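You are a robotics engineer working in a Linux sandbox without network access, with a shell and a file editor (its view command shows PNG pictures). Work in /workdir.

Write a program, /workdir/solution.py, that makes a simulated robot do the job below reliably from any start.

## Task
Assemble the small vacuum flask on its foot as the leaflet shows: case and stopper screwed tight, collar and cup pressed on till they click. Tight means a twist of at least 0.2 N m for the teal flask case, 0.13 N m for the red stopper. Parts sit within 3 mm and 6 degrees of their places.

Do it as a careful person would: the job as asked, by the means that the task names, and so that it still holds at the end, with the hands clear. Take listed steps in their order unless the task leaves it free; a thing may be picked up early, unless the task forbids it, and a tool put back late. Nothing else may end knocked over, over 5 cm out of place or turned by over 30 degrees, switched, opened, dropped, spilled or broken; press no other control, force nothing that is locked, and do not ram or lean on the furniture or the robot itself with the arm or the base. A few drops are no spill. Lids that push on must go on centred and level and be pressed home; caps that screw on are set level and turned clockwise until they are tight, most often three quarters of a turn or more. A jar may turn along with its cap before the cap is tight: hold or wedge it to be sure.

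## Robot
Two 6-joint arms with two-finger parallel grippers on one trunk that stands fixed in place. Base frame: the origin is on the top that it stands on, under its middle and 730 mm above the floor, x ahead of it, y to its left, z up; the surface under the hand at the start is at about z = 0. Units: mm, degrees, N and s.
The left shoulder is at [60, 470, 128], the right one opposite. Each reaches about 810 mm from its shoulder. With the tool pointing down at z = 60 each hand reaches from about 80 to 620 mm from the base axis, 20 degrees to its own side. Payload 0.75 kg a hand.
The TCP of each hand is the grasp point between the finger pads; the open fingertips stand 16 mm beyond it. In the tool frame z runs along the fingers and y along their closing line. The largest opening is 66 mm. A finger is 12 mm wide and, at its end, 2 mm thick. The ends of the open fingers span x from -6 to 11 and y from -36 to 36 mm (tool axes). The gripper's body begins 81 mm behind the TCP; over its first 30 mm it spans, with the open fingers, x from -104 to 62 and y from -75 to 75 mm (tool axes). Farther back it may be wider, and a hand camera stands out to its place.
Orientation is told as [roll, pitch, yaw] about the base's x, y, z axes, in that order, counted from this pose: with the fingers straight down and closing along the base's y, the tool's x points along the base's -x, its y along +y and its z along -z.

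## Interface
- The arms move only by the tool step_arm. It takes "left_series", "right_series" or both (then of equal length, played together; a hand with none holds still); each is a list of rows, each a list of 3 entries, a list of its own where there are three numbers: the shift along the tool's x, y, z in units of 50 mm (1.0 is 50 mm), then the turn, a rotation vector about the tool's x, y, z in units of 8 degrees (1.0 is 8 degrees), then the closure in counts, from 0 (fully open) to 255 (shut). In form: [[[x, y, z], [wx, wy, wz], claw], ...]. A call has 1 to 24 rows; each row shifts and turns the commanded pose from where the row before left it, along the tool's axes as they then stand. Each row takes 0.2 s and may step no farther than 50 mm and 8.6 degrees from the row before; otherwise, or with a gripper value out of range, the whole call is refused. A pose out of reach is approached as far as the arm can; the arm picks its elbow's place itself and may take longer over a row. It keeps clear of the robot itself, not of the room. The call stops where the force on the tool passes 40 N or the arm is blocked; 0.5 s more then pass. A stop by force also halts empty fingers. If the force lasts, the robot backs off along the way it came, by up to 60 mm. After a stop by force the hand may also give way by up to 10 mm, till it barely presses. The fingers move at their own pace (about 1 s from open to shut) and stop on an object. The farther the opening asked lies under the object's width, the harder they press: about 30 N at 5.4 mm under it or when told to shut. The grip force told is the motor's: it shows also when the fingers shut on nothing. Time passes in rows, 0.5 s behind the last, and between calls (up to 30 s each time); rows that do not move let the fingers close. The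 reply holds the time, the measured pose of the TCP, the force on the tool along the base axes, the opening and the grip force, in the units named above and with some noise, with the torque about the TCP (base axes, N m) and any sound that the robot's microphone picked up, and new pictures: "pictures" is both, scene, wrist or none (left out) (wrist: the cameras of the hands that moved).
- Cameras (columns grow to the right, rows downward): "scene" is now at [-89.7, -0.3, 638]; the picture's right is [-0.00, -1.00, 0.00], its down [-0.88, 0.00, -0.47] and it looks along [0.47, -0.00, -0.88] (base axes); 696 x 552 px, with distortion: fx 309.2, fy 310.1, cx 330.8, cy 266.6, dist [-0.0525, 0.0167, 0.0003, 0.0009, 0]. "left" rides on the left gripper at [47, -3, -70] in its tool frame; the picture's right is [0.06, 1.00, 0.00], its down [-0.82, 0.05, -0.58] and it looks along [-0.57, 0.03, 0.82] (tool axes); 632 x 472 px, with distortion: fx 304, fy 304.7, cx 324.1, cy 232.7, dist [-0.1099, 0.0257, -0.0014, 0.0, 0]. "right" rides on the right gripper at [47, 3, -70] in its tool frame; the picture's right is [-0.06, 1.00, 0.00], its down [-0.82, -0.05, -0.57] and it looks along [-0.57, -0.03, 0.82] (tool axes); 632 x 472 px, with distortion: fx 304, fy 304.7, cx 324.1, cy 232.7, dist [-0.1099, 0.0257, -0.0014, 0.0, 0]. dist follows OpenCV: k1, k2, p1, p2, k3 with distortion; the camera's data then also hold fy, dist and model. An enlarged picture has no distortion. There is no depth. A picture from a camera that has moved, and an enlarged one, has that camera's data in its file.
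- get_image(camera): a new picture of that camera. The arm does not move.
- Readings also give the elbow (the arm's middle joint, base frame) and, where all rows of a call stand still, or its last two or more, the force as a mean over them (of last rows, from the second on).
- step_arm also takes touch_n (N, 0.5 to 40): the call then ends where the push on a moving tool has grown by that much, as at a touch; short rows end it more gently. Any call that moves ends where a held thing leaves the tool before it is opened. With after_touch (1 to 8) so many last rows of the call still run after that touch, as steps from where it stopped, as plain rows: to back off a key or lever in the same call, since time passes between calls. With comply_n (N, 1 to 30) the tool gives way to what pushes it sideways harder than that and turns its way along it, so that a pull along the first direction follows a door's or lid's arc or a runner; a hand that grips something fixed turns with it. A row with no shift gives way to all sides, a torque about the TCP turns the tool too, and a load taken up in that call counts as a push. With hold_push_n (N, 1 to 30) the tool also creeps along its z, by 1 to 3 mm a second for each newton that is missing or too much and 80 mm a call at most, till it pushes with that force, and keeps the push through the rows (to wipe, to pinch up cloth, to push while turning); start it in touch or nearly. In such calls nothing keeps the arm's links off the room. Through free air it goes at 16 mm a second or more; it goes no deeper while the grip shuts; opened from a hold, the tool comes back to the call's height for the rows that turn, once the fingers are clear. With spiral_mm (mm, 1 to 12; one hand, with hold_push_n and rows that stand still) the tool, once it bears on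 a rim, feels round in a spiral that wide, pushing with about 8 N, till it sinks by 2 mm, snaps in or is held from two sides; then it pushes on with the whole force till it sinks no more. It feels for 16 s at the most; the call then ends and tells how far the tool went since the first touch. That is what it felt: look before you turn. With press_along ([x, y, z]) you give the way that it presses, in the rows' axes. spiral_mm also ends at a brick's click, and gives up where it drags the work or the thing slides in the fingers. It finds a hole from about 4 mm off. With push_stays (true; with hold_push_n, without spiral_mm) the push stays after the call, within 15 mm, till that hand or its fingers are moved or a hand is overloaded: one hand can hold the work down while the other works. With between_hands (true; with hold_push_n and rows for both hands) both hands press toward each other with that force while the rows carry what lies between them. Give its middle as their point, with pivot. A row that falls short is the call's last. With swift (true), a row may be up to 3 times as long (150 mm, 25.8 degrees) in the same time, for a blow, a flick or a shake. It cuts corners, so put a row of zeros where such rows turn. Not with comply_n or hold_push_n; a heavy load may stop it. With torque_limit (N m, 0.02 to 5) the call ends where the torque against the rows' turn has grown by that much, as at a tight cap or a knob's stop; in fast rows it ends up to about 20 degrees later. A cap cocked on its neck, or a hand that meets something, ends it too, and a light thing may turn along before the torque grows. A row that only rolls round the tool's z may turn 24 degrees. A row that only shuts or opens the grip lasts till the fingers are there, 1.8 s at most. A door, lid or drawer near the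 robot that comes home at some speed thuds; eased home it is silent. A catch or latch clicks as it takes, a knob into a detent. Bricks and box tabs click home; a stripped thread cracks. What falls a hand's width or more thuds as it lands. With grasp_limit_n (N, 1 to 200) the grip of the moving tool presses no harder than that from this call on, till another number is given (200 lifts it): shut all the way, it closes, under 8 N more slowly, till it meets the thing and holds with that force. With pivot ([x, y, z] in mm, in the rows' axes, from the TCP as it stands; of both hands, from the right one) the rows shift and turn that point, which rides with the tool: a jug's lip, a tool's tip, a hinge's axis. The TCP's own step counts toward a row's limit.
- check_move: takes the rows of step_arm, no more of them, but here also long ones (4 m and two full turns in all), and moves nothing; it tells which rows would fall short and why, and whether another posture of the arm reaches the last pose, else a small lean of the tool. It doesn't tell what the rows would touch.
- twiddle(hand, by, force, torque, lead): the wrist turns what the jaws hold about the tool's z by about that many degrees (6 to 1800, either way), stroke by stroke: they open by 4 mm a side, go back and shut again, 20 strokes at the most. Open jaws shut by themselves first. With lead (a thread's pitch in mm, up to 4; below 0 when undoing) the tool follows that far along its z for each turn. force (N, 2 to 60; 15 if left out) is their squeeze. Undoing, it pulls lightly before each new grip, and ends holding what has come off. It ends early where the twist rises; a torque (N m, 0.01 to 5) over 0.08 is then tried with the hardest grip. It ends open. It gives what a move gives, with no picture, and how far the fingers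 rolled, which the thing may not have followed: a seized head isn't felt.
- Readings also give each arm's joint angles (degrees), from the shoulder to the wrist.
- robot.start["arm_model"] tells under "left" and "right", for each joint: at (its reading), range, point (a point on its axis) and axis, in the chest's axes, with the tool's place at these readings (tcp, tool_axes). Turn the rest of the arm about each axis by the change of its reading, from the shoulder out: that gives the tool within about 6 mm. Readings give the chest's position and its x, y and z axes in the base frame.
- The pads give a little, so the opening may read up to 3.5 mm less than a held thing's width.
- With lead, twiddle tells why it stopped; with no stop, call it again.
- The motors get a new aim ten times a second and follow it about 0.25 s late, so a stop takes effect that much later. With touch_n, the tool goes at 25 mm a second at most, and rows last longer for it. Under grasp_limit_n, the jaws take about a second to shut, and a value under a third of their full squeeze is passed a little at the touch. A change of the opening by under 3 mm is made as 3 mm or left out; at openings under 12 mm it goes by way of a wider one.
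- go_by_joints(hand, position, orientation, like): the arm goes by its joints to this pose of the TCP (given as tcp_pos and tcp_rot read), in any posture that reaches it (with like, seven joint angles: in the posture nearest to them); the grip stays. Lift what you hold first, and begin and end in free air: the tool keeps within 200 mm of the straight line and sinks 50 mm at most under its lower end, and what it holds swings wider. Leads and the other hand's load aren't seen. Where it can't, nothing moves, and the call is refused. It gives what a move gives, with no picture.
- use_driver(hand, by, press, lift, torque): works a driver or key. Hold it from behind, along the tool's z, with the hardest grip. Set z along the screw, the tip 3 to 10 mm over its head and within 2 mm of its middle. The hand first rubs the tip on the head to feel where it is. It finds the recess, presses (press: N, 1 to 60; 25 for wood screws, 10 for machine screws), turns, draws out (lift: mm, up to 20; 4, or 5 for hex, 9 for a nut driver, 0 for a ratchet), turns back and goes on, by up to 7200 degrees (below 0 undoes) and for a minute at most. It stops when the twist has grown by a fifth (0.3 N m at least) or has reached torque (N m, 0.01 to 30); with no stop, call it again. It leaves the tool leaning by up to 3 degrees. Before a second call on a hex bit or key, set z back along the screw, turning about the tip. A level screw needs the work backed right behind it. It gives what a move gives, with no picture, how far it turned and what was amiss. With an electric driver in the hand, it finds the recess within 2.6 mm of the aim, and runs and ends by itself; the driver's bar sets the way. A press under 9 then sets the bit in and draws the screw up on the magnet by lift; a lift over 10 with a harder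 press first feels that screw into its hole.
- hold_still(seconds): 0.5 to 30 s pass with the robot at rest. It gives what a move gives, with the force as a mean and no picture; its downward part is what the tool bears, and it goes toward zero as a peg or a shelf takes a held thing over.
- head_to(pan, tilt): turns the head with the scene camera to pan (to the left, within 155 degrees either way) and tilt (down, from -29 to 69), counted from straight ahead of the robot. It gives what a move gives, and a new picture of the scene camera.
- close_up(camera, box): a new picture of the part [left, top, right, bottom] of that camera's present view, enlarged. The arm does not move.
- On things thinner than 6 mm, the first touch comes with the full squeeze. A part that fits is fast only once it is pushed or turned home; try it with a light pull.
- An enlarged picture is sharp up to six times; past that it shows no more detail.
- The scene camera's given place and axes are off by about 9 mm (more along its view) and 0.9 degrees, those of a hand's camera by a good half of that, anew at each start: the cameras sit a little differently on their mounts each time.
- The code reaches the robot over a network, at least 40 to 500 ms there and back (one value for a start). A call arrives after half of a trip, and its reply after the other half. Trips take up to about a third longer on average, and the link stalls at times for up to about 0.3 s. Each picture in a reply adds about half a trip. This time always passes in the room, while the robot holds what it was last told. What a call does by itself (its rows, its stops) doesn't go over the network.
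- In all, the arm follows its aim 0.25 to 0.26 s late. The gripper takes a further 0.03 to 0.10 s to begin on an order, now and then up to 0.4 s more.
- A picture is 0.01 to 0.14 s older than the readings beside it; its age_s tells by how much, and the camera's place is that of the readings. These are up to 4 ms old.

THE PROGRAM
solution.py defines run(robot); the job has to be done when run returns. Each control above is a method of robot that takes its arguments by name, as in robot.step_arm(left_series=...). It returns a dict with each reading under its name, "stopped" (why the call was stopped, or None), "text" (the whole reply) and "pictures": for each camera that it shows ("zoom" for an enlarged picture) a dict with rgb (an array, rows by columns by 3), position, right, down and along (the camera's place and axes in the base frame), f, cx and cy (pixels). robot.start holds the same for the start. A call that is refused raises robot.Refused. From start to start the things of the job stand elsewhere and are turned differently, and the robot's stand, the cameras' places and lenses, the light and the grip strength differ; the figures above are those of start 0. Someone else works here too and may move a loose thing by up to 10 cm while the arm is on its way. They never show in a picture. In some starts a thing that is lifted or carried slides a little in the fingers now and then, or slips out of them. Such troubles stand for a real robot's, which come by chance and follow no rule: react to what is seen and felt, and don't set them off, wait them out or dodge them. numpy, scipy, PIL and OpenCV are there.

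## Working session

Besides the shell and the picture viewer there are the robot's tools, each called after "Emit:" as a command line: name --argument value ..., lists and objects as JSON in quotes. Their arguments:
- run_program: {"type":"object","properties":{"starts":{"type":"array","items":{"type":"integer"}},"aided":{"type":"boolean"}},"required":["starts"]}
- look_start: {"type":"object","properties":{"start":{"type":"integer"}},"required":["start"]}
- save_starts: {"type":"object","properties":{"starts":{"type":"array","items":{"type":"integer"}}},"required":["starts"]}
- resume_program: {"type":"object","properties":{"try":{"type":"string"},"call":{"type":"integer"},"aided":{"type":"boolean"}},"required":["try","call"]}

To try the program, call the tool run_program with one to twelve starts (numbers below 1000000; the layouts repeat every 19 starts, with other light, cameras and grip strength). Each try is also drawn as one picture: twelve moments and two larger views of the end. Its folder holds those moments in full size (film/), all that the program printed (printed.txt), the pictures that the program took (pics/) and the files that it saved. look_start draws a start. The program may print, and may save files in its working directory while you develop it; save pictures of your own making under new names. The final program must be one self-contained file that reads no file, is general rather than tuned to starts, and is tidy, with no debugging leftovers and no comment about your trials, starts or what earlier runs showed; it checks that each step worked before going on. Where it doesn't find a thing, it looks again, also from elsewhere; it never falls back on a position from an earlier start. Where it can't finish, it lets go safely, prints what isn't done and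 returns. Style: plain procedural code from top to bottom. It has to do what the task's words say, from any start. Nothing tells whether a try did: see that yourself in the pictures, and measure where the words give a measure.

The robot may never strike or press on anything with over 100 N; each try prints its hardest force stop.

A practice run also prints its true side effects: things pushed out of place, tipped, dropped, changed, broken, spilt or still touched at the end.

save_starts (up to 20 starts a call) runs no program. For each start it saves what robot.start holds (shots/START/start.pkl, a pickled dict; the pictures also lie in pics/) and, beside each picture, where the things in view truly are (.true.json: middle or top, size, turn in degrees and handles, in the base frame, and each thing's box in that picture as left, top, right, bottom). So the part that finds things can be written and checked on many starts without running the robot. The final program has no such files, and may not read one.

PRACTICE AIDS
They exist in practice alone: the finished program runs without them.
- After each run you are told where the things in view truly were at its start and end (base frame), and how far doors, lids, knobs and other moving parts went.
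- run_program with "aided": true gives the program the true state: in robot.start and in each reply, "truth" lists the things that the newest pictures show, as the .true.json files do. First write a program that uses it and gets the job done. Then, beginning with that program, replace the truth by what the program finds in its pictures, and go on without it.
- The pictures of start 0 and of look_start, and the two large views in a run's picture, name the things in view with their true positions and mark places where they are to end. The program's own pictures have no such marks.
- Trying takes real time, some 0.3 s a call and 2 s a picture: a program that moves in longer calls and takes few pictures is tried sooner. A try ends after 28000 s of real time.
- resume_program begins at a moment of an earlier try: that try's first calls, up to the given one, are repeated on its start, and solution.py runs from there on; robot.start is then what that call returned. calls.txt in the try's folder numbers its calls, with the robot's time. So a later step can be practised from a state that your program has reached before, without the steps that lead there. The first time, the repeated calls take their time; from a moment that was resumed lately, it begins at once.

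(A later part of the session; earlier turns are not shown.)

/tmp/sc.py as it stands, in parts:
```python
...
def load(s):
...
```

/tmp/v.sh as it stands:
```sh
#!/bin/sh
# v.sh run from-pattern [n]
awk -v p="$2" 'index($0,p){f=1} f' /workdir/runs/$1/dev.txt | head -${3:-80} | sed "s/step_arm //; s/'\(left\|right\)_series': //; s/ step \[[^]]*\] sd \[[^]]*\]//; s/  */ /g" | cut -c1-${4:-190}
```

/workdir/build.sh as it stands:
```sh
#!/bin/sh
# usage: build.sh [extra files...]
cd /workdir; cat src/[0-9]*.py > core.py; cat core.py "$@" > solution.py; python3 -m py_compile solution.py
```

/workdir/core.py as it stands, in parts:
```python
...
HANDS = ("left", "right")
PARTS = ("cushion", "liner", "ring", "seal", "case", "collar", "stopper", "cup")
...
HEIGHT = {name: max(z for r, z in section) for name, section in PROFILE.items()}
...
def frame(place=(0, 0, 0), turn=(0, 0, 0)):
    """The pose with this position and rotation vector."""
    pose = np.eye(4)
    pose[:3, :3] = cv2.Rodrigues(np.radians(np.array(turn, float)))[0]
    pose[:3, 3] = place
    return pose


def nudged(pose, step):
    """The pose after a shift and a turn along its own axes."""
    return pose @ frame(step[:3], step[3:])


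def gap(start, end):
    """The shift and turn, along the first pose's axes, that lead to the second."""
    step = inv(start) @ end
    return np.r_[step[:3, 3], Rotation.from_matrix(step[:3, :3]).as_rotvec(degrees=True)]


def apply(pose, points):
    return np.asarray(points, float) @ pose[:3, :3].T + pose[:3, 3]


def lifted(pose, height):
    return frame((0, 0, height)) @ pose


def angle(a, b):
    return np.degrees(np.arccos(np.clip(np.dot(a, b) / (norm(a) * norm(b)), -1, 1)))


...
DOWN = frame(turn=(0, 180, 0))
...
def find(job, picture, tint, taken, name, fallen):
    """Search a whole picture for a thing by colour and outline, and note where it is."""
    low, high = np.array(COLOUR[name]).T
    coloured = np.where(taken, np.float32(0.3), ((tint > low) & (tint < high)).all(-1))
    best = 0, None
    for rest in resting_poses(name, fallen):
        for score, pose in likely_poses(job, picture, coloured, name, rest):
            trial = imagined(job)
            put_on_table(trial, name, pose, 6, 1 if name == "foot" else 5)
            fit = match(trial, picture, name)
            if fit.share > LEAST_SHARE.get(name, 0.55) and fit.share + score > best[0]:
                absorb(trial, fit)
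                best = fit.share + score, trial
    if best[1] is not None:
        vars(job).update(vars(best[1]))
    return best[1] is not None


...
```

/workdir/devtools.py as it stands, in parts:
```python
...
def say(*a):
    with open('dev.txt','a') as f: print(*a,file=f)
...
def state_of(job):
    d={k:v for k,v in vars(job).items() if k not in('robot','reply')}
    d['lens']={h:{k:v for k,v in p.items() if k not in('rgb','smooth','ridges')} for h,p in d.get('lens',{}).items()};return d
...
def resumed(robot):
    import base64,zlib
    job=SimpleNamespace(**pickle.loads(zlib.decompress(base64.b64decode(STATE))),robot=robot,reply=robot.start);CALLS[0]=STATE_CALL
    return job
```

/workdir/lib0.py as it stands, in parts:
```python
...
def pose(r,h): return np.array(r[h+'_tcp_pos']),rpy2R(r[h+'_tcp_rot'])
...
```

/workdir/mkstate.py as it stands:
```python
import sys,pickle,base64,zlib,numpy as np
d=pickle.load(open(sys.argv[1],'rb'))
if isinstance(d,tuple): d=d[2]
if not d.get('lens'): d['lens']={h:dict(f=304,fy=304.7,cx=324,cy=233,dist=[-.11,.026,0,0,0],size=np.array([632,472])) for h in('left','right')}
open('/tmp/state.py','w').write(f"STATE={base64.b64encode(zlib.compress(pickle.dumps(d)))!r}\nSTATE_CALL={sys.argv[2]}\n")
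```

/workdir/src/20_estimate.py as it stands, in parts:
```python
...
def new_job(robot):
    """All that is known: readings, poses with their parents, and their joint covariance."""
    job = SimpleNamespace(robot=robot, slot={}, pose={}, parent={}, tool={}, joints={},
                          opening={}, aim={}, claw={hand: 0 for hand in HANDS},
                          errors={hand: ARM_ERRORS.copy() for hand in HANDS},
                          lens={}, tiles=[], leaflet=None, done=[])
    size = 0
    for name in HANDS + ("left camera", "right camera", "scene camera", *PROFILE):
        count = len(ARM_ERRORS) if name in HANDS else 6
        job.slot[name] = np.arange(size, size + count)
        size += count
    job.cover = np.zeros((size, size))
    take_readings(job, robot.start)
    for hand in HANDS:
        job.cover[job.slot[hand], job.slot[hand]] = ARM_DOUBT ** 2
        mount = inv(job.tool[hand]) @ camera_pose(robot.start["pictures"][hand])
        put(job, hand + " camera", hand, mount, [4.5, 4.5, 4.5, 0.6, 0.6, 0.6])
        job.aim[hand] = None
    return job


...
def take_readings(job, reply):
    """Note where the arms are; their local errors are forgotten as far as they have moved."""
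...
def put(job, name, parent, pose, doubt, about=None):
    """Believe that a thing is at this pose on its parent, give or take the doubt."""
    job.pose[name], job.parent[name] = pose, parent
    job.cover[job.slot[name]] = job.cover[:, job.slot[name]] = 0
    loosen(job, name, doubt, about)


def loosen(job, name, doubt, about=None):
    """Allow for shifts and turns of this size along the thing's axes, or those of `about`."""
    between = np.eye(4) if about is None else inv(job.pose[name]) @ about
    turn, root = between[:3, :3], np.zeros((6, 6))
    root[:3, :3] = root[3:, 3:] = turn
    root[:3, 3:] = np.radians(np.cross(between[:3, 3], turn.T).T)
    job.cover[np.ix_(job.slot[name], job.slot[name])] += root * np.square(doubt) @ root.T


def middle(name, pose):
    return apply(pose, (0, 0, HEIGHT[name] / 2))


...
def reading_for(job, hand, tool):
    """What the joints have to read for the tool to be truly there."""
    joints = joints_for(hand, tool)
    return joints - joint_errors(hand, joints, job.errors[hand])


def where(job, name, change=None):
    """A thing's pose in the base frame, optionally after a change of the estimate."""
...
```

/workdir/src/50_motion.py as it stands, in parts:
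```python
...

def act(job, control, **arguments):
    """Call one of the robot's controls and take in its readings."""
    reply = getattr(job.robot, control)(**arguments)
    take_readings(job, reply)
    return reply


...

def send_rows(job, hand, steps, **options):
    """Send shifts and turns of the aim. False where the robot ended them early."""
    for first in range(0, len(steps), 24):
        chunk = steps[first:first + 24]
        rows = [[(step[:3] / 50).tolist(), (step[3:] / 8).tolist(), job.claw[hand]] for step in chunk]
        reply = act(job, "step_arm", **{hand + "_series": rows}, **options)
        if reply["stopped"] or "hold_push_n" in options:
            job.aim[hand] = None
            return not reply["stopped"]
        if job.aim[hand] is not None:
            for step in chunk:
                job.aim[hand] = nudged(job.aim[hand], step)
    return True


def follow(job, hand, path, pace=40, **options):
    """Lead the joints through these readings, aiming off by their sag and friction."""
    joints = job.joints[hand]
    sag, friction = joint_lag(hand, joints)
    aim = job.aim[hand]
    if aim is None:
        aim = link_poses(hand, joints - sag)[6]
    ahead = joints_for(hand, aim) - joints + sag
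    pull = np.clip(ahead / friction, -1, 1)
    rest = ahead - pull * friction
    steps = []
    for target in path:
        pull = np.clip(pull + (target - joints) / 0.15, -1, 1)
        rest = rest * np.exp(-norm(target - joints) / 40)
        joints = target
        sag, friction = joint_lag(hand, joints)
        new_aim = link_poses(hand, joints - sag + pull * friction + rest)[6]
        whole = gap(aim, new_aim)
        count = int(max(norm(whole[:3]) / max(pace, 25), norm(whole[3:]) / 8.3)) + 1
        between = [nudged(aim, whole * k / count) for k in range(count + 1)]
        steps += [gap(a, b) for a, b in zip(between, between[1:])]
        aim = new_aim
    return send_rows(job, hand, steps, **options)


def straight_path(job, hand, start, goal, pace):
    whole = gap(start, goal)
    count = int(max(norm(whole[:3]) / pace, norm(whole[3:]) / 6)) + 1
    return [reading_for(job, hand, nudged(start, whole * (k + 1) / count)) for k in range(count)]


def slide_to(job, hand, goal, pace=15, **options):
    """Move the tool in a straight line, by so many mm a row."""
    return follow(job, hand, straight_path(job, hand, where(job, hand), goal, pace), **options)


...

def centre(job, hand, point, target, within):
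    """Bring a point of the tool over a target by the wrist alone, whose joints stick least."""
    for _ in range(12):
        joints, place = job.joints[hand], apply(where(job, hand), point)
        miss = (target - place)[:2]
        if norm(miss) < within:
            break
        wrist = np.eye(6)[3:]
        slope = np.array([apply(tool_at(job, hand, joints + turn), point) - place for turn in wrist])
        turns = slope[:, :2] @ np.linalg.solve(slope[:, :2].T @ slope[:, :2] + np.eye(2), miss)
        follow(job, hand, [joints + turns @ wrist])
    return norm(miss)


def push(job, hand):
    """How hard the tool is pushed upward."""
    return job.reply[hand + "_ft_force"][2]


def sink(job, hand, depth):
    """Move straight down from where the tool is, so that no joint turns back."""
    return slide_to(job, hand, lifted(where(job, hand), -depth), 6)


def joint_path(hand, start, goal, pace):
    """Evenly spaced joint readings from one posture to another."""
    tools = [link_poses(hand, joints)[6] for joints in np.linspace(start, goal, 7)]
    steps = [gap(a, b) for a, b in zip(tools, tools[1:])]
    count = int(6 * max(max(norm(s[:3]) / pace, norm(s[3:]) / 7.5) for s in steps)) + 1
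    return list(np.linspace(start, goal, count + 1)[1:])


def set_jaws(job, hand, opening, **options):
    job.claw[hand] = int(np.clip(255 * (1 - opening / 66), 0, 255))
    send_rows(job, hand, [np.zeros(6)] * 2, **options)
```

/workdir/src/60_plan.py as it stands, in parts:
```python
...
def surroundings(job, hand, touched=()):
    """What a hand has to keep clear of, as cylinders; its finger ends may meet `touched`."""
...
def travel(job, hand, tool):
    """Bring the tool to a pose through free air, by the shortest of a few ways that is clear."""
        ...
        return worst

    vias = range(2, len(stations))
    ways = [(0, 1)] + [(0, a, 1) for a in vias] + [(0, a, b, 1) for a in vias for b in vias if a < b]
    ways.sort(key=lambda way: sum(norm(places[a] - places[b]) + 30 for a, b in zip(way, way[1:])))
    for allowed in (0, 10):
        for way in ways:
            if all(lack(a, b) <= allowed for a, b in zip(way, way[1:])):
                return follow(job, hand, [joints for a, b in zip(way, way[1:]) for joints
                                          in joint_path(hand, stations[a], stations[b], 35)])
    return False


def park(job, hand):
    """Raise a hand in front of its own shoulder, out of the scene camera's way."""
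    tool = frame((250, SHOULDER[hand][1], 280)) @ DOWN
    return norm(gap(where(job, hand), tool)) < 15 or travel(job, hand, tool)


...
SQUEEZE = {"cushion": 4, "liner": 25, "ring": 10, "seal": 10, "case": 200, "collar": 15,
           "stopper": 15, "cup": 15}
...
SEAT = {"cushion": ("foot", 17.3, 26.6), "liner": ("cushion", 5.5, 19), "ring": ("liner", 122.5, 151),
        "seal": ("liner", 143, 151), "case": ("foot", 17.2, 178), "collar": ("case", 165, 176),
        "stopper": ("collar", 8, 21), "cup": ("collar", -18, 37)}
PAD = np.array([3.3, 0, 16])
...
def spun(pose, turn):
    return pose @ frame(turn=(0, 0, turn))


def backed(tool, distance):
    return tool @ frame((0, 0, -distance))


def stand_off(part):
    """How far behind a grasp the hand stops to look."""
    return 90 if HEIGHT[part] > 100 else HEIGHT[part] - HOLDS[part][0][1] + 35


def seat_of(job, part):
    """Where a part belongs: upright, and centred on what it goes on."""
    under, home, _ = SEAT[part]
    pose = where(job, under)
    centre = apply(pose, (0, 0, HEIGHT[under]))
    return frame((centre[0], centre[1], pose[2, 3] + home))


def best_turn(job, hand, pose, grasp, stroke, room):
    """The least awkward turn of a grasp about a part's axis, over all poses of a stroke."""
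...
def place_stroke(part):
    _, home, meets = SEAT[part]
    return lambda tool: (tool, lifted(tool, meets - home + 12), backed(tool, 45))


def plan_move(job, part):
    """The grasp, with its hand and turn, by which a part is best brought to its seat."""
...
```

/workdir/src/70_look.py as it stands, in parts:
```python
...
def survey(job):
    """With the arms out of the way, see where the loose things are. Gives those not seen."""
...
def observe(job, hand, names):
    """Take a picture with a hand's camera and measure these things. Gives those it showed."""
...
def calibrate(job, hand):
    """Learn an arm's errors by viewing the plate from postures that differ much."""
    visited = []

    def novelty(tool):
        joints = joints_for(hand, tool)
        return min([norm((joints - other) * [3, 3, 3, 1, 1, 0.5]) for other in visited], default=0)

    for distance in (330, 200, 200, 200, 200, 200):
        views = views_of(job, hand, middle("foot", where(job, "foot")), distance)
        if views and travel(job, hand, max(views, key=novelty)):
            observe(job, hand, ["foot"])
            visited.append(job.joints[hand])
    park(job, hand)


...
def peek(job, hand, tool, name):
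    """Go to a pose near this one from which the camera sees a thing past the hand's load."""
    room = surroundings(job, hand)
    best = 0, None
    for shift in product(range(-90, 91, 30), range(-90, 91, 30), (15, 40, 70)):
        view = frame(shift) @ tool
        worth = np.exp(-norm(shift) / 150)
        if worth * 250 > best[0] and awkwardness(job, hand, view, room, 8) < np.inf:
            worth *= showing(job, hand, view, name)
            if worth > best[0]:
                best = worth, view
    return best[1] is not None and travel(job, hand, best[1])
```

View /tmp/a.png

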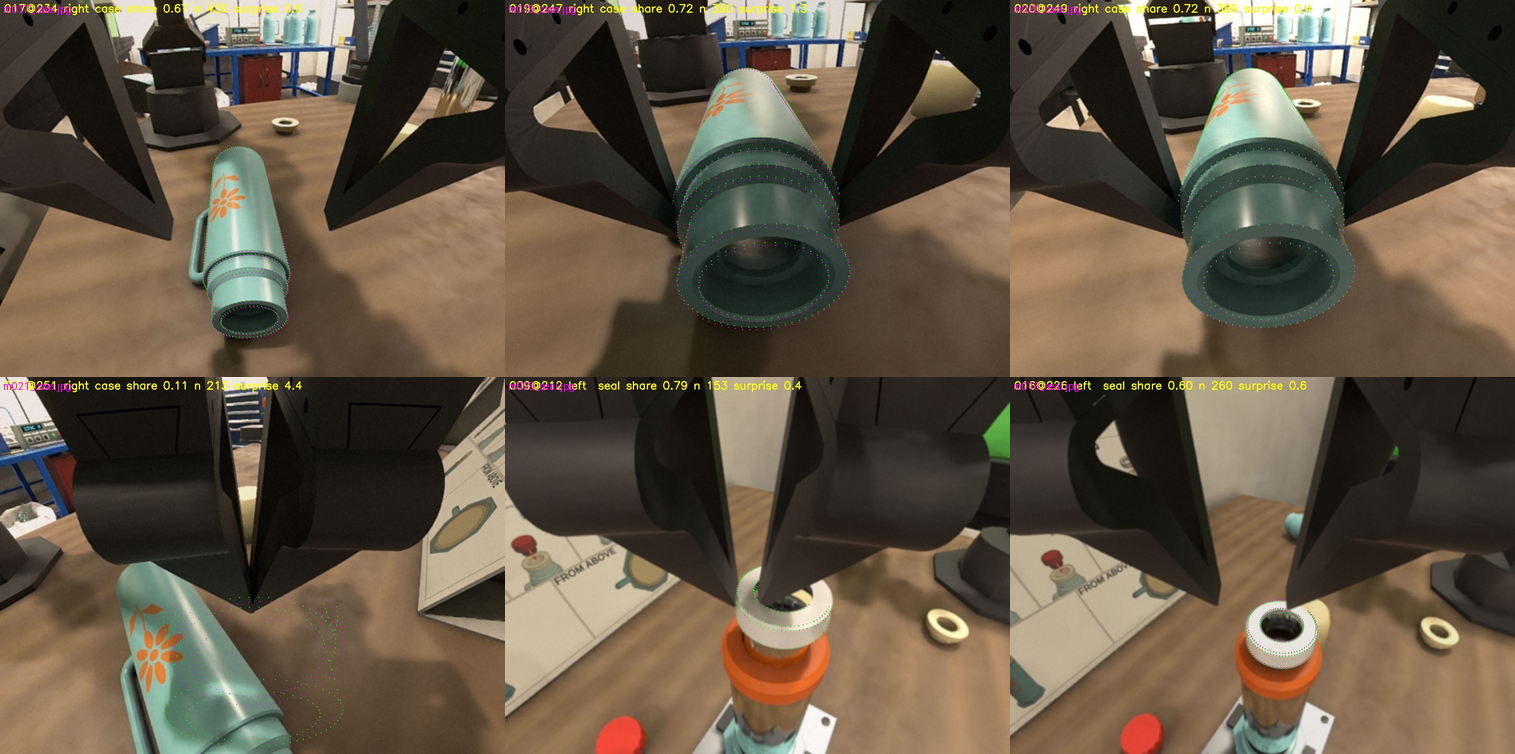

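```bash
cd /workdir && python3 - <<'E'
p='src/20_estimate.py';s=open(p).read()
s=s.replace('''opening={}, aim={}, claw=''','''opening={}, held_width=0, aim={}, claw=''')
s=s.replace('''def loosen(job, name''','''def forget(job, name):
    del job.pose[name], job.parent[name]


def load_of(job, hand):
    return next((part for part in PARTS if job.parent.get(part) == hand), None)


def loosen(job, name''')
open(p,'w').write(s)

p='src/50_motion.py';s=open(p).read()
s=s.replace('''def act(job, control, **arguments):
    """Call one of the robot's controls and take in its readings."""
    reply = getattr(job.robot, control)(**arguments)
    take_readings(job, reply)
    return reply
''','''def require(condition, trouble):
    """Break off the present attempt where something has not worked."""
    if not condition:
        raise RuntimeError(trouble)


def act(job, control, **arguments):
    """Call one of the robot's controls, take in its readings and see that nothing was lost."""
    reply = getattr(job.robot, control)(**arguments)
    take_readings(job, reply)
    for hand in HANDS:
        part = load_of(job, hand)
        if part and (job.opening[hand] < job.held_width - 5 or "left the tool" in str(reply["stopped"])):
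            forget(job, part)
            job.aim[hand] = None
            raise RuntimeError(f"the {part} slipped out of the fingers")
    return reply
''')
old=s[s.index('def send_rows'):s.index('def follow')]
new='''def send_rows(job, hand, steps, **options):
    """Send shifts and turns of the aim."""
    for first in range(0, len(steps), 24):
        chunk = steps[first:first + 24]
        rows = [[(step[:3] / 50).tolist(), (step[3:] / 8).tolist(), job.claw[hand]] for step in chunk]
        reply = act(job, "step_arm", **{hand + "_series": rows}, **options)
        feeling = "hold_push_n" in options or "torque_limit" in options
        if reply["stopped"] or feeling:
            job.aim[hand] = None
        require(feeling or not reply["stopped"], f"the {hand} arm was stopped: {reply['stopped']}")
        if job.aim[hand] is not None:
            for step in chunk:
                job.aim[hand] = nudged(job.aim[hand], step)


'''
s=s.replace(old,new)
s=s.replace('def follow(job, hand, path, pace=40, **options):','def follow(job, hand, path):').replace('norm(whole[:3]) / max(pace, 25)','norm(whole[:3]) / 40').replace('    return send_rows(job, hand, steps, **options)\n','    send_rows(job, hand, steps)\n')
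old=s[s.index('def straight_path'):s.index('def centre')]
new='''def slide_to(job, hand, goal, pace=10):
    """Move the tool in a straight line, by so many mm a row."""
    start = where(job, hand)
    whole = gap(start, goal)
    count = int(max(norm(whole[:3]) / pace, norm(whole[3:]) / 6)) + 1
    follow(job, hand, [reading_for(job, hand, nudged(start, whole * (k + 1) / count))
                       for k in range(count)])


def settle(job, hand, goal, point=(0, 0, 0), within=1.5):
    """Bring the tool to a pose, till a point that rides with it is where it should be."""
    for _ in range(6):
        slide_to(job, hand, goal)
        if norm(apply(where(job, hand), point) - apply(goal, point)) < within:
            break


'''
s=s.replace(old,new)
s=s.replace('    return slide_to(job, hand, lifted(where(job, hand), -depth), 6)','    slide_to(job, hand, lifted(where(job, hand), -depth), 6)')
s=s.replace('''        follow(job, hand, [joints + turns @ wrist])
    return norm(miss)
''','''        follow(job, hand, [joints + turns @ wrist])
''')
open(p,'w').write(s)

p='src/60_plan.py';s=open(p).read()
s=s.replace('''                return follow(job, hand, [joints for a, b in zip(way, way[1:]) for joints
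                                          in joint_path(hand, stations[a], stations[b], 35)])
    return False
''','''                follow(job, hand, [joints for a, b in zip(way, way[1:])
                                   for joints in joint_path(hand, stations[a], stations[b], 35)])
                return
    raise RuntimeError(f"no way is clear for the {hand} arm")
''')
s=s.replace('''    return norm(gap(where(job, hand), tool)) < 15 or travel(job, hand, tool)
''','''    if norm(gap(where(job, hand), tool)) > 15:
        travel(job, hand, tool)
''')
open(p,'w').write(s)

p='src/70_look.py';s=open(p).read()
s=s.replace('''        if views and travel(job, hand, max(views, key=novelty)):
''','''        if views:
            travel(job, hand, max(views, key=novelty))
''')
s=s.replace('''    return best[1] is not None and travel(job, hand, best[1])
''','''    if best[1] is not None:
        travel(job, hand, best[1])
''')
open(p,'w').write(s)
E
cat > src/80_steps.py <<'E'
# ---------------------------------------------------------------- taking and placing

def approach(job, grasp, far):
    """Bring the open fingers round a part, looking at it twice on the way."""
    hand, part = grasp.hand, grasp.part

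    def tool():
        return spun(where(job, part), grasp.turn) @ grasp.tool

    set_jaws(job, hand, grasp.opening)
    travel(job, hand, backed(tool(), far))
    loosen(job, part, [2, 2, 0, 0, 0, 1], frame(middle(part, where(job, part))))
    require(observe(job, hand, [part]), f"the {part} is not where it was")
    settle(job, hand, backed(tool(), far - 22))
    require(observe(job, hand, [part]), f"the {part} is not where it was")
    slide_to(job, hand, lifted(tool(), 1.5))
    settle(job, hand, tool(), within=1.2)


def pick(job, grasp):
    """Take a part from where it rests and lift it."""
    hand, part = grasp.hand, grasp.part
    approach(job, grasp, stand_off(part))
    set_jaws(job, hand, 0, grasp_limit_n=SQUEEZE[part])
    job.held_width = job.opening[hand]
    require(0.7 * grasp.width < job.held_width < grasp.width + 3, f"the fingers missed the {part}")
    held = inv(where(job, hand)) @ spun(where(job, part), grasp.turn)
    held[1, 3] -= apply(held, grasp.tool[:3, 3])[1]
    put(job, part, hand, held, [0.5, 0.5, 0.4, 1, 1, 1.5], frame(PAD / 2))
    observe(job, hand, [part])
    slide_to(job, hand, lifted(where(job, hand), 40))
    require(observe(job, hand, [part]), f"the {part} sits badly in the fingers")


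def release(job, hand, opening):
    """Let go of what a hand holds, and draw the fingers back from it."""
    part = load_of(job, hand)
    if part:
        put(job, part, None, where(job, part), [1, 1, 1, 1.5, 1.5, 0.1])
    set_jaws(job, hand, opening)
    slide_to(job, hand, backed(where(job, hand), 45))


def height_left(job, part):
    return where(job, part)[2, 3] - seat_of(job, part)[2, 3]


def lower(job, hand, part, height, within):
    """Lower a held part over its seat to this height above it, or till it bears on something."""
    stalls = 0
    for _ in range(30):
        if height_left(job, part) < height + 0.7 or stalls == 2 or push(job, hand) > 9:
            break
        if not stalls:
            centre(job, hand, job.pose[part][:3, 3], seat_of(job, part)[:3, 3], within)
        before = height_left(job, part)
        sink(job, hand, np.clip((before - height) / 4, np.clip(before - height, 1.5, 3), 12))
        stalls = stalls + 1 if before - height_left(job, part) < 1 and push(job, hand) > 3 else 0
    return height_left(job, part)


def place(job, grasp):
    """Bring a held part into its seat and let go of it."""
    hand, part = grasp.hand, grasp.part
    under, home, meets = SEAT[part]
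    room = surroundings(job, hand, ["foot", *job.done])
    room.load, room.opening = room.load[:0], grasp.opening
    _, turn = best_turn(job, hand, seat_of(job, part), inv(job.pose[part]), place_stroke(part), room)
    require(turn is not None, f"the {part} can't be brought to its seat as it is held")

    def tool(height=0):
        return lifted(spun(seat_of(job, part), turn) @ inv(job.pose[part]), height)

    above = meets - home
    stack = ["foot", *job.done[-2:]]
    peek(job, hand, tool(above + 5), stack[-1])
    observe(job, hand, [part, *stack])
    tip = job.pose[part][:3, 3]
    travel(job, hand, tool(above + 20))
    settle(job, hand, tool(above + 13), tip, 2.5)
    lower(job, hand, part, above + 5, 1.2)
    observe(job, hand, [part, *stack])
    lower(job, hand, part, above + 1.5, 0.8)
    centre(job, hand, job.pose[part][:3, 3], seat_of(job, part)[:3, 3], 0.5 if HEIGHT[part] < 100 else 1)
    if part == "case":
        lower(job, hand, part, 110, 1.5)
        observe(job, hand, [part, "foot"])
        slide_to(job, hand, tool(25), 8)
        observe(job, hand, [part, "foot"])
    left = lower(job, hand, part, 0.5, 1.2)
    say('down',left,(where(job,part)-seat_of(job,part))[:3,3],angle(where(job,part)[:3,2],(0,0,1)))
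    observe(job, hand, [part, "foot"])
    release(job, hand, grasp.opening)
    observe(job, hand, ["foot", part])


# ---------------------------------------------------------------- making fast

def from_above(job, part, depth, opening):
    """A grasp straight down a part's axis, with the fingertips this far below its top."""
    tool = frame((0, 0, HEIGHT[part] - depth)) @ DOWN @ frame((0, 0, -PAD[2]))
    best = np.inf, None
    for hand in HANDS:
        room = surroundings(job, hand, ["foot", part, *job.done])
        cost, turn = best_turn(job, hand, where(job, part), tool, lambda tool: (tool, backed(tool, 50)), room)
        if cost < best[0]:
            best = cost, SimpleNamespace(part=part, tool=tool, opening=opening, hand=hand, turn=turn)
    require(best[1], f"neither hand reaches the {part} from above")
    return best[1]
E
cat > /tmp/p3.py <<'E'
def run(robot):
    job=resumed(robot);job.held_width=0
    part='case'
    grasp=plan_move(job,part)
    pick(job,grasp); place(job,grasp)
    park(job,grasp.hand)
    g=from_above(job,part,14,62)
    approach(job,g,50)
    pickle.dump(state_of(job),open(f'state{CALLS[0]:03d}.pkl','wb'))
    r=act(job,'twiddle',hand=g.hand,by=720,force=20,torque=0.3,lead=3)
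    say(r['text'])
    job.aim[g.hand]=None
    release(job,g.hand,62)
    observe(job,g.hand,['foot',part])
    job.done.append(part)
    survey(job)
    act(job,'head_to',pan=0,tilt=63)
E
python3 mkstate.py runs/022_start5/state231.pkl 231 && ./build.sh devtools.py /tmp/state.py /tmp/p3.py
```

```text
(no output)
```

Emit:
resume_program --try "022_start5" --call 231 --aided true

```text
start 5: the program ran to its end; ended at 561 s after 74 calls; force stops 0; side effects: none; picture: runs/023_start5/film.png
truly, at the start (base frame, mm): black liner cushion middle [256.0, 46.0, 10.0], turned 38.0 degrees; silvered glass liner middle [442.0, -144.0, 24.0], turned -32.0 degrees; orange shoulder ring middle [193.0, -39.0, 7.0], turned 72.0 degrees; white mouth seal middle [465.0, 63.0, 6.0], turned 116.0 degrees; teal flask case middle [387.0, -471.0, 24.0], turned 74.0 degrees; cream pouring collar middle [156.0, -300.0, 11.0], turned -68.0 degrees; red stopper middle [399.0, -2.0, 15.0], turned -15.0 degrees; cream cup middle [322.0, -206.0, 29.0], turned 7.0 degrees; flask foot middle [300.0, -70.0, 16.0], turned -90.0 degrees; flask leaflet middle [623.0, -55.0, 133.0], turned -90.0 degrees
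truly, at the end (base frame, mm): silvered glass liner middle [299.0, -71.0, 99.0], turned -129.0 degrees; white mouth seal middle [300.0, -70.0, 172.0], turned 95.0 degrees; teal flask case middle [307.0, -61.0, 110.0], turned -129.0 degrees; cream pouring collar middle [156.0, -300.0, 11.0], turned -68.0 degrees; red stopper middle [399.0, -2.0, 15.0], turned -15.0 degrees; cream cup middle [322.0, -206.0, 29.0], turned 7.0 degrees; burnt flower die middle [270.0, 540.0, 16.0], turned -90.0 degrees; silver foil guide middle [310.0, 720.0, 40.0], turned -90.0 degrees; new flower die middle [310.0, 720.0, 32.0], turned -90.0 degrees; black die frame middle [310.0, 720.0, 29.0], turned -90.0 degrees
```

```bash
cd /workdir && /tmp/v.sh 023_start5 "> place" 130 260
```

```text
> place
 #244 410.2s r {24} at [ 341.6 -192.2 281.6] F [3.0, 0.7, 0.0] open 57.2 grip 33.0 
 #245 413.6s r {13} at [270.7 -47.6 339.3] F [-2.0, -2.9, -3.1] open 57.2 grip 33.1 
 005@246 right case share 0.64 n 392 surprise 1.1 est-true [ -4.48 -13.04 2.51] tilt 0.5/0
 006@246 right foot share 0.86 n 185 surprise 1.5 est-true [ 4.44 -3.54 -3. ] tilt 0.3/0
 007@246 right ring share 0.69 n 175 surprise 0.8 est-true [ 2.33 -3.43 2.05] tilt 1.3/0
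 008@246 right seal share 0.70 n 254 surprise 2.7 est-true [ 2.6 -3.55 2.02] tilt 0.4/0
 #247 416.9s r {2} at seat+[ -1.2 1. 180.5] 0.1deg F [-3.0, -1.7, -2.4] open 57.2 grip 33.0 
 #248 417.9s r {1} at seat+[ 0.9 -0.2 174.1] 0.2deg F [0.1, 0.3, 0.5] open 57.2 grip 33.0 
> lower right case 165.8 1.2
 #249 418.9s r {1} at seat+[ 1.8 0.4 170.7] 0.2deg F [0.6, 0.1, 0.7] open 57.2 grip 33.3 
 #250 419.9s r {1} at seat+[ 0.4 -0.6 168.6] 0.4deg F [-0.6, -0.2, 0.1] open 57.2 grip 32.7 
 #251 420.9s r {1} at seat+[ -0.1 -0.6 167. ] 0.5deg F [0.5, -0.9, -0.2] open 57.2 grip 33.0 
 #252 421.9s r {1} at seat+[ -0.3 -0.5 165.3] 0.5deg F [0.2, 0.5, -0.3] open 57.2 grip 33.1 
< lower 165.34443809211837 cpu 0.0
 009@253 right case share 0.66 n 392 surprise 0.9 est-true [ -5.18 -12.51 2.7 ] tilt 0.6/1
 010@253 right foot share 0.86 n 224 surprise 0.6 est-true [ 2.36 -2.52 -3.22] tilt 0.0/0
> lower right case 162.3 0.8
 #254 424.7s r {1} at seat+[ -0.3 -1. 162.6] 0.6deg F [0.5, 0.8, -0.1] open 57.2 grip 32.5 
< lower 162.5636190006822 cpu 0.0
 #255 425.7s r {1} at seat+[ -0.6 -0.6 161.2] 0.6deg F [1.7, 0.4, 0.4] open 57.2 grip 33.5 
> lower right case 110 1.5
 #256 426.9s r {2} at seat+[ -1. -1. 149.3] 0.5deg F [0.1, -0.7, -0.1] open 57.2 grip 33.7 
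 #257 428.3s r {2} at seat+[ -1.6 -1.2 139.2] 0.4deg F [0.2, -0.4, -0.2] open 57.2 grip 32.8 
 #258 429.3s r {1} at seat+[ 0.9 0.2 137.6] 0.2deg F [0.1, -0.2, 0.7] open 57.2 grip 33.6 
 #259 430.6s r {2} at seat+[ 1.2 -0.5 130.6] 0.1deg F [0.6, 0.0, 0.0] open 57.2 grip 32.9 
 #260 431.6s r {1} at seat+[ 0.8 -0.5 124.8] 0.1deg F [-0.2, 0.0, 0.2] open 57.2 grip 32.9 
 #261 432.6s r {1} at seat+[ 1.2 -0.4 121. ] 0.1deg F [-0.8, 0.5, 0.3] open 57.2 grip 33.0 
 #262 433.6s r {1} at seat+[ 1.3 -0.4 117.8] 0.1deg F [-0.4, 0.2, 0.1] open 57.2 grip 33.1 
 #263 434.6s r {1} at seat+[ 1.6 -0.1 113.8] 0.1deg F [-0.8, -0.4, 0.7] open 57.2 grip 32.7 
 #264 435.6s r {1} at seat+[ 1.2 -0.3 112.9] 0.3deg F [0.5, 0.1, 0.3] open 57.2 grip 32.9 
 #265 436.7s r {1} at seat+[ 0.1 -1.2 110.8] 0.4deg F [-0.5, -0.1, -0.3] open 57.2 grip 33.3 
 #266 437.7s r {1} at seat+[ -0.2 -1.3 109.1] 0.4deg F [-0.1, 0.2, 0.1] open 57.2 grip 32.7 
< lower 109.10656004623263 cpu 0.1
 013@267 right case share 0.72 n 392 surprise 0.9 est-true [ -5.3 -11.44 2.44] tilt 0.4/1
 014@267 right foot share 0.89 n 216 surprise 1.9 est-true [ 2.53 -1.83 -3.62] tilt 0.1/0
 #268 442.5s r {11} at seat+[ 0.4 -0.3 26.4] 0.2deg F [0.1, 0.1, 0.6] open 57.2 grip 32.9 
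 015@269 right case share 0.69 n 392 surprise 0.7 est-true [ -4.61 -11.8 1.62] tilt 0.2/0
 016@269 right foot share 0.91 n 196 surprise 0.7 est-true [ 2.39 -2.29 -3.15] tilt 0.1/0
> lower right case 0.5 1.2
 #270 445.5s r {2} at seat+[ 0.7 -0. 19.8] 0.2deg F [1.4, -0.5, 1.8] open 57.2 grip 33.0 
 #271 446.5s r {1} at seat+[ 0.1 -0.5 14.1] 0.2deg F [0.6, 0.3, 0.6] open 57.2 grip 32.8 
 #272 447.5s r {1} at seat+[-0.3 -0.6 11. ] 0.2deg F [0.8, 0.4, 0.4] open 57.2 grip 33.1 
 #273 448.5s r {1} at seat+[-0.2 0.3 9.2] 0.1deg F [-0.2, -1.2, 1.9] open 57.2 grip 33.0 
 #274 449.6s r {1} at seat+[-0.5 1.5 9.3] 0.5deg F [-1.2, -1.5, 5.4] open 57.2 grip 33.0 
 #275 450.6s r {1} at seat+[-0.2 3. 9.3] 0.8deg F [-2.5, -1.7, 7.6] open 57.2 grip 33.2 
< lower 9.270841578153316 cpu 0.0
down 9.270841578153316 [-0.22 3.03 9.27] 0.7854437761687385
 017@276 right case share 0.73 n 392 surprise 0.2 est-true [ -4.77 -12.12 1.14] tilt 0.4/1
 018@276 right foot share 0.88 n 200 surprise 1.8 est-true [ 2.56 -3.01 -3.48] tilt 0.1/1
 #277 454.0s r {2} at [304.6 -74.1 158.6] F [-0.3, 1.0, 0.9] open 66.0 grip 0.0 
 #278 455.9s r {5} at [ 317.1 -112.4 169.5] F [2.7, 2.3, -1.5] open 66.0 grip 0.0 
 019@279 right foot share 0.97 n 250 surprise 0.7 est-true [ 2.46 -2.29 -3.34] tilt 0.1/0
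 020@279 right case share 0.66 n 421 surprise 0.5 est-true [ -5.17 -12.38 0.99] tilt 0.3/0
< place None cpu 4.7
 #280 462.0s r {17} at [ 250. -468.5 280.3] F [0.7, 0.5, -2.5] open 66.0 grip 0.0 
 #281 463.2s r {2} at [ 249.6 -469.8 281.1] F [1.1, -1.0, -2.2] open 61.9 grip 0.0 
 #282 467.3s r {16} at [299.6 -73.7 255. ] F [-3.0, -4.6, -2.7] open 61.9 grip 0.1 
 021@283 right case share 0.66 n 431 surprise 1.0 est-true [ -5.27 -13.59 1.92] tilt 0.2/0
 #284 470.2s r {3} at [301.8 -73.8 229.2] F [1.3, 1.5, -0.6] open 61.9 grip 0.0 
 #285 471.3s r {1} at [302. -74.6 230. ] F [-1.0, -1.4, -2.3] open 61.9 grip 0.2 
 #286 472.3s r {1} at [303.1 -74.8 234.4] F [-1.5, -3.2, -3.2] open 61.9 grip 0.1 
 #287 473.3s r {1} at [302.7 -74.1 234.7] F [-0.9, 0.2, 0.6] open 61.9 grip 0.2 
 #288 474.4s r {1} at [302.1 -73.7 230.5] F [0.9, 0.9, 1.6] open 61.9 grip 0.1 
 #289 475.4s r {1} at [300.7 -73.3 230.2] F [-3.2, -4.0, -2.0] open 61.9 grip 0.0 
 022@290 right case share 0.73 n 427 surprise 1.1 est-true [ -5.31 -13.17 1.89] tilt 0.2/0
 #291 478.2s r {3} at [303.2 -73.4 202.6] F [2.6, 5.0, 1.8] open 61.9 grip 0.0 
 #292 479.2s r {1} at [303. -73.7 202.8] F [2.7, 4.3, 0.5] open 61.9 grip 0.1 
 #293 480.3s r {1} at [303. -74. 203.2] F [-0.2, 0.0, -0.8] open 61.9 grip 0.0 
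 #294 481.3s r {1} at [302.7 -73.7 204.7] F [0.3, 1.1, -0.8] open 61.9 grip 0.0 
 #295 547.6s twiddle r {'by': 720, 'force': 20, 'torque': 0.3, 'lead': 3} at [305.7 -72.8 181.5] F [1.1, 0.3, -0.1] open 66.0 grip 0.0 fingers rolled: 362.0 | strokes: 5
time_s: 547.6
left_tcp_pos: [239.1, 466.9, 279.6]
left_tcp_rot: [-2.7, 1.4, 2.4]
left_ft_force: [0.3, -0.2, 0.3]
left_mean force: [0.09, -0.19, -0.27]
left_torque: [-0.03, 0.04, 0.02]
left_opening: 27.0
left_grip_force: 0.0
left_joint angles: [-1.9, -32.1, 0.0, 109.6, 2.8, 103.9, 1.1]
left_elbow: [-49.1, 466.1, 413.9]
right_tcp_pos: [302.1, -67.5, 181.5]
right_tcp_rot: [0.3, 2.5, -93.1]
right_ft_force: [1.1, 0.3, -0.1]
right_mean force: [0.37, 0.66, -0.01]
right_torque: [0.05, -0.06, -0.02]
right_opening: 66.0
right_grip_force: 0.0
right_joint angles: [58.6, 20.6, 0.0, 70.6, 0.9, 86.3, 151.6]
right_elbow: [143.9, -332.0, 387.9]
chest position: [-0.0, -0.1, 128.0]
chest axes: [[1.0, 0.0, 0.0], [0.0, 1.0, 0.0], [0.0, 0.0, 1.0]]
head pan, tilt: [0.1, 63.0]
fingers rolled: 362.0
strokes: 5
 #296 548.8s r {2} at [305.5 -73. 181.3] F [1.7, 3.2, 0.9] open 62.1 grip 0.1 
 #297 550.6s r {5} at [304.7 -75.4 226.9] F [-2.4, -3.3, -2.0] open 61.9 grip 0.1 
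 023@298 right foot share 0.81 n 176 surprise 0.8 est-true [ 1.93 -2.07 -3.08] tilt 0.2/0
 024@298 right case share 0.63 n 422 surprise 2.0 est-true [ -4.13 -11.87 2.5 ] tilt 0.2/0
> survey
 #299 553.1s go_by_joints r {} at [305.3 -75.5 228.2] F [0.8, 2.2, 2.0] open 61.9 grip 0.0 
 #300 557.1s r {16} at [ 252.4 -471. 278.8] F [2.7, 0.1, 1.5] open 61.9 grip 0.0 
< survey [] cpu 0.4
 #305 560.6s head_to r {'pan': 0, 'tilt': 63} at [ 251.1 -471.5 278.2] F [2.3, 0.1, 1.6] open 61.9 grip 0.1 
```

```bash
cd /workdir && ls runs/023_start5/state*; cat > /tmp/p3.py <<'E'
def run(robot):
    job=resumed(robot);job.held_width=0
    part='case';hand='right'
    for k in range(5):
        r=act(job,'twiddle',hand=hand,by=720,force=20,torque=0.3,lead=3)
        say({k:v for k,v in r.items() if not k.startswith(('left','right','chest','text','truth'))})
        if r['stopped']: break
    job.aim[hand]=None
    release(job,hand,62)
    observe(job,hand,['foot',part])
    job.done.append(part)
    survey(job)
    act(job,'head_to',pan=0,tilt=63)
E
python3 mkstate.py runs/023_start5/state294.pkl 294 && ./build.sh devtools.py /tmp/state.py /tmp/p3.py
```

```text
runs/023_start5/state243.pkl
runs/023_start5/state279.pkl
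runs/023_start5/state294.pkl
runs/023_start5/state304.pkl
```

Emit:
resume_program --try "023_start5" --call 294 --aided true

```text
start 5: the program ran to its end; ended at 499 s after 11 calls; force stops 0; side effects: fl seal on the floor; picture: runs/024_start5/film.png
truly, at the start (base frame, mm): black liner cushion middle [256.0, 46.0, 10.0], turned 38.0 degrees; silvered glass liner middle [442.0, -144.0, 24.0], turned -32.0 degrees; orange shoulder ring middle [193.0, -39.0, 7.0], turned 72.0 degrees; white mouth seal middle [465.0, 63.0, 6.0], turned 116.0 degrees; teal flask case middle [387.0, -471.0, 24.0], turned 74.0 degrees; cream pouring collar middle [156.0, -300.0, 11.0], turned -68.0 degrees; red stopper middle [399.0, -2.0, 15.0], turned -15.0 degrees; cream cup middle [322.0, -206.0, 29.0], turned 7.0 degrees; flask foot middle [300.0, -70.0, 16.0], turned -90.0 degrees; flask leaflet middle [623.0, -55.0, 133.0], turned -90.0 degrees
truly, at the end (base frame, mm): black liner cushion middle [300.0, -70.0, 27.0], turned 37.0 degrees; silvered glass liner middle [458.0, -143.0, 23.0], turned 1.0 degrees; orange shoulder ring middle [502.0, -167.0, 7.0], turned 77.0 degrees; teal flask case middle [305.0, -25.0, 47.0], turned 178.0 degrees; cream pouring collar middle [156.0, -300.0, 11.0], turned -68.0 degrees; red stopper middle [399.0, -2.0, 15.0], turned -15.0 degrees; cream cup middle [317.0, -212.0, 29.0], turned 7.0 degrees; burnt flower die middle [270.0, 540.0, 16.0], turned -90.0 degrees; silver foil guide middle [310.0, 720.0, 40.0], turned -90.0 degrees; new flower die middle [310.0, 720.0, 32.0], turned -90.0 degrees; black die frame middle [310.0, 720.0, 29.0], turned -90.0 degrees
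```

```bash
cd /workdir && /tmp/v.sh 024_start5 "twiddle" 130 360
```

```text
 #295 484.8s twiddle r {'by': 720, 'force': 20, 'torque': 0.3, 'lead': 3} at [301.4 -73.2 208.5] F [0.4, -1.7, -1.8] open 0.0 grip 25.9 the jaws are shut, and hold nothing fingers rolled: 0.0 | strokes: 0 | stopped: the jaws are shut, and hold nothing
{'stopped': 'the jaws are shut, and hold nothing', 'time_s': 484.8, 'head pan, tilt': [0.1, 63.0], 'fingers rolled': 0.0, 'strokes': 0, 'pictures': {}}
 #296 486.8s r {2} at [301.6 -73.2 209.6] F [-0.4, -0.5, -2.1] open 62.1 grip 0.0 
 #297 488.6s r {5} at [300.3 -75.6 262.3] F [-2.1, -4.7, -2.5] open 62.1 grip 0.0 
 001@298 right foot share 0.88 n 183 surprise 0.8 est-true [ 2.18 -2.88 -3.03] tilt 0.1/0
 002@298 right case share 0.23 n 380 surprise 1.7 est-true [ 0.12 -44.53 66.94] tilt 0.8/114
> survey
 #299 491.1s go_by_joints r {} at [300.7 -75.2 263. ] F [0.6, 1.6, 0.5] open 62.1 grip 0.0 
 #300 495.1s r {16} at [ 252.3 -469.4 278.8] F [2.5, -0.4, 2.6] open 62.1 grip 0.0 
< survey [] cpu 0.3
 #305 498.5s head_to r {'pan': 0, 'tilt': 63} at [ 251.7 -469.9 278.1] F [1.9, -0.2, 1.9] open 62.1 grip 0.1 
```

View /workdir/runs/024_start5/film.png

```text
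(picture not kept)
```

```bash
cd /workdir && sed -n '228,246p;274,297p' runs/024_start5/calls.txt | tr '\n' ';'; echo; sed -n '228,246p;274,297p' runs/023_start5/calls.txt | tr '\n' ';'; cat runs/024_start5/printed.txt; ls runs/024_start5/pics | head -50 | tr '\n' ' '
```

```text
228 380.8 s close_up;229 381.3 s close_up;230 381.8 s close_up;231 382.2 s close_up;232 383.7 s step_arm;233 389.1 s step_arm;234 390.1 s step_arm;235 391.9 s step_arm;236 392.9 s step_arm;237 393.9 s step_arm;238 396.5 s step_arm;239 397.5 s step_arm;240 399.1 s step_arm;241 400.1 s step_arm;242 402.6 s step_arm;243 403.6 s step_arm;244 410.2 s step_arm;245 413.6 s step_arm;246 414.6 s step_arm;274 449.2 s step_arm;275 450.3 s step_arm;276 451.3 s step_arm;277 453.7 s step_arm;278 455.6 s step_arm;279 456.6 s step_arm;280 461.7 s step_arm;281 462.9 s step_arm;282 467.0 s step_arm;283 468.0 s step_arm;284 469.8 s step_arm;285 470.8 s step_arm;286 471.8 s step_arm;287 472.8 s step_arm;288 473.8 s step_arm;289 474.8 s step_arm;290 475.8 s step_arm;291 477.6 s step_arm;292 478.6 s step_arm;293 479.7 s step_arm;294 480.7 s step_arm;295 484.8 s twiddle;296 486.8 s step_arm;297 488.6 s step_arm;
228 380.8 s close_up;229 381.3 s close_up;230 381.8 s close_up;231 382.2 s close_up;232 383.7 s step_arm;233 389.1 s step_arm;234 390.1 s step_arm;235 391.9 s step_arm;236 392.9 s step_arm;237 393.9 s step_arm;238 396.5 s step_arm;239 397.5 s step_arm;240 399.1 s step_arm;241 400.1 s step_arm;242 402.6 s step_arm;243 403.6 s step_arm;244 410.2 s step_arm;245 413.6 s step_arm;246 414.6 s step_arm;274 449.6 s step_arm;275 450.6 s step_arm;276 451.6 s step_arm;277 454.0 s step_arm;278 455.9 s step_arm;279 456.9 s step_arm;280 462.0 s step_arm;281 463.2 s step_arm;282 467.3 s step_arm;283 468.3 s step_arm;284 470.2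 s step_arm;285 471.3 s step_arm;286 472.3 s step_arm;287 473.3 s step_arm;288 474.4 s step_arm;289 475.4 s step_arm;290 476.4 s step_arm;291 478.2 s step_arm;292 479.2 s step_arm;293 480.3 s step_arm;294 481.3 s step_arm;295 547.6 s twiddle;296 548.8 s step_arm;297 550.6 s step_arm;343_right.json 343_right.png 346_zoom.json 346_zoom.png 347_zoom.json 347_zoom.png 349_zoom.json 349_zoom.png 350_zoom.json 350_zoom.png 351_scene.json 351_scene.png 
```

```bash
cd /workdir && cat >> src/80_steps.py <<'E'


def tighten(job, part):
    depth, opening, torque = TIGHTEN[part]
    grasp = from_above(job, part, depth, opening)
    hand = grasp.hand
    park(job, HANDS[hand == "left"])
    approach(job, grasp, 50)
    for _ in range(4):
        reply = act(job, "twiddle", hand=hand, by=720, force=20, torque=torque, lead=3)
        job.aim[hand] = None
        say({k:v for k,v in reply.items() if not k.startswith(('left','right','chest','text','truth'))})
        if reply["stopped"]:
            break
    release(job, hand, opening)
    loosen(job, part, [0.5, 0.5, 4, 0.5, 0.5, 0])
    observe(job, hand, ["foot", part])


def press_home(job, part):
    grasp = from_above(job, part, -3, PRESS[part])
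    hand = grasp.hand
    park(job, HANDS[hand == "left"])
    approach(job, grasp, 50)
    for force in (12, 20, 30):
        send_rows(job, hand, [np.zeros(6)] * 10, hold_push_n=force)
        say({k:v for k,v in job.reply.items() if not k.startswith(('left','right','chest','text','truth'))})
    release(job, hand, 60)
    loosen(job, part, [0.5, 0.5, 4, 0.5, 0.5, 0])
    observe(job, hand, ["foot", part])


TIGHTEN = {"case": (14, 62, 0.3), "stopper": (11, 55, 0.2)}
PRESS = {"collar": 36, "cup": 20}
E
cat > /tmp/p3.py <<'E'
def run(robot):
    job=resumed(robot);job.held_width=0
    for part in PARTS[4:]:
        for k in range(3):
            survey(job)
            grasp=plan_move(job,part)
            try: pick(job,grasp); place(job,grasp); break
            except RuntimeError as e:
                say('TROUBLE',e)
                if load_of(job,grasp.hand): return
                release(job,grasp.hand,66)
        (tighten if part in TIGHTEN else press_home)(job,part)
        job.done.append(part)
    survey(job)
    act(job,'head_to',pan=0,tilt=63)
E
python3 mkstate.py runs/022_start5/state231.pkl 231 && ./build.sh devtools.py /tmp/state.py /tmp/p3.py
```

```text
(no output)
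```

Emit:
resume_program --try "022_start5" --call 231 --aided true

```text
start 5: the program crashed; ended at 631 s after 117 calls; force stops 0; side effects: none; picture: runs/025_start5/film.png
truly, at the start (base frame, mm): black liner cushion middle [256.0, 46.0, 10.0], turned 38.0 degrees; silvered glass liner middle [442.0, -144.0, 24.0], turned -32.0 degrees; orange shoulder ring middle [193.0, -39.0, 7.0], turned 72.0 degrees; white mouth seal middle [465.0, 63.0, 6.0], turned 116.0 degrees; teal flask case middle [387.0, -471.0, 24.0], turned 74.0 degrees; cream pouring collar middle [156.0, -300.0, 11.0], turned -68.0 degrees; red stopper middle [399.0, -2.0, 15.0], turned -15.0 degrees; cream cup middle [322.0, -206.0, 29.0], turned 7.0 degrees; flask foot middle [300.0, -70.0, 16.0], turned -90.0 degrees; flask leaflet middle [623.0, -55.0, 133.0], turned -90.0 degrees
truly, at the end (base frame, mm): silvered glass liner middle [288.0, -66.0, 103.0], turned -176.0 degrees; white mouth seal middle [279.0, -55.0, 175.0], turned 54.0 degrees; teal flask case middle [298.0, -71.0, 117.0], turned 150.0 degrees; cream pouring collar middle [279.0, -173.0, 11.0], turned 87.0 degrees; red stopper middle [399.0, -2.0, 15.0], turned -15.0 degrees; cream cup middle [341.0, -230.0, 29.0], turned 4.0 degrees; burnt flower die middle [270.0, 540.0, 16.0], turned -90.0 degrees; flask foot middle [299.0, -81.0, 22.0], turned -139.0 degrees; silver foil guide middle [310.0, 720.0, 40.0], turned -90.0 degrees; new flower die middle [310.0, 720.0, 32.0], turned -90.0 degrees; black die frame middle [310.0, 720.0, 29.0], turned -90.0 degrees; flask leaflet middle [623.0, -55.0, 133.0], turned -90.0 degrees
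Traceback (most recent call last):
  File "solution.py", line 1488, in run
    (tighten if part in TIGHTEN else press_home)(job,part)
    ~~~~~~~~~~~~~~~~~~~~~~~~~~~~~~~~~~~~~~~~~~~~^^^^^^^^^^
  File "solution.py", line 1463, in g
    r=f(job,*a,**k)
  File "solution.py", line 1388, in press_home
    approach(job, grasp, 50)
    ~~~~~~~~^^^^^^^^^^^^^^^^
  File "solution.py", line 1268, in approach
    require(observe(job, hand, [part]), f"the {part} is not where it was")
    ~~~~~~~^^^^^^^^^^^^^^^^^^^^^^^^^^^^^^^^^^^^^^^^^^^^^^^^^^^^^^^^^^^^^^^
  File "solution.py", line 764, in require
    raise RuntimeError(trouble)
RuntimeError: the collar is not where it was
```

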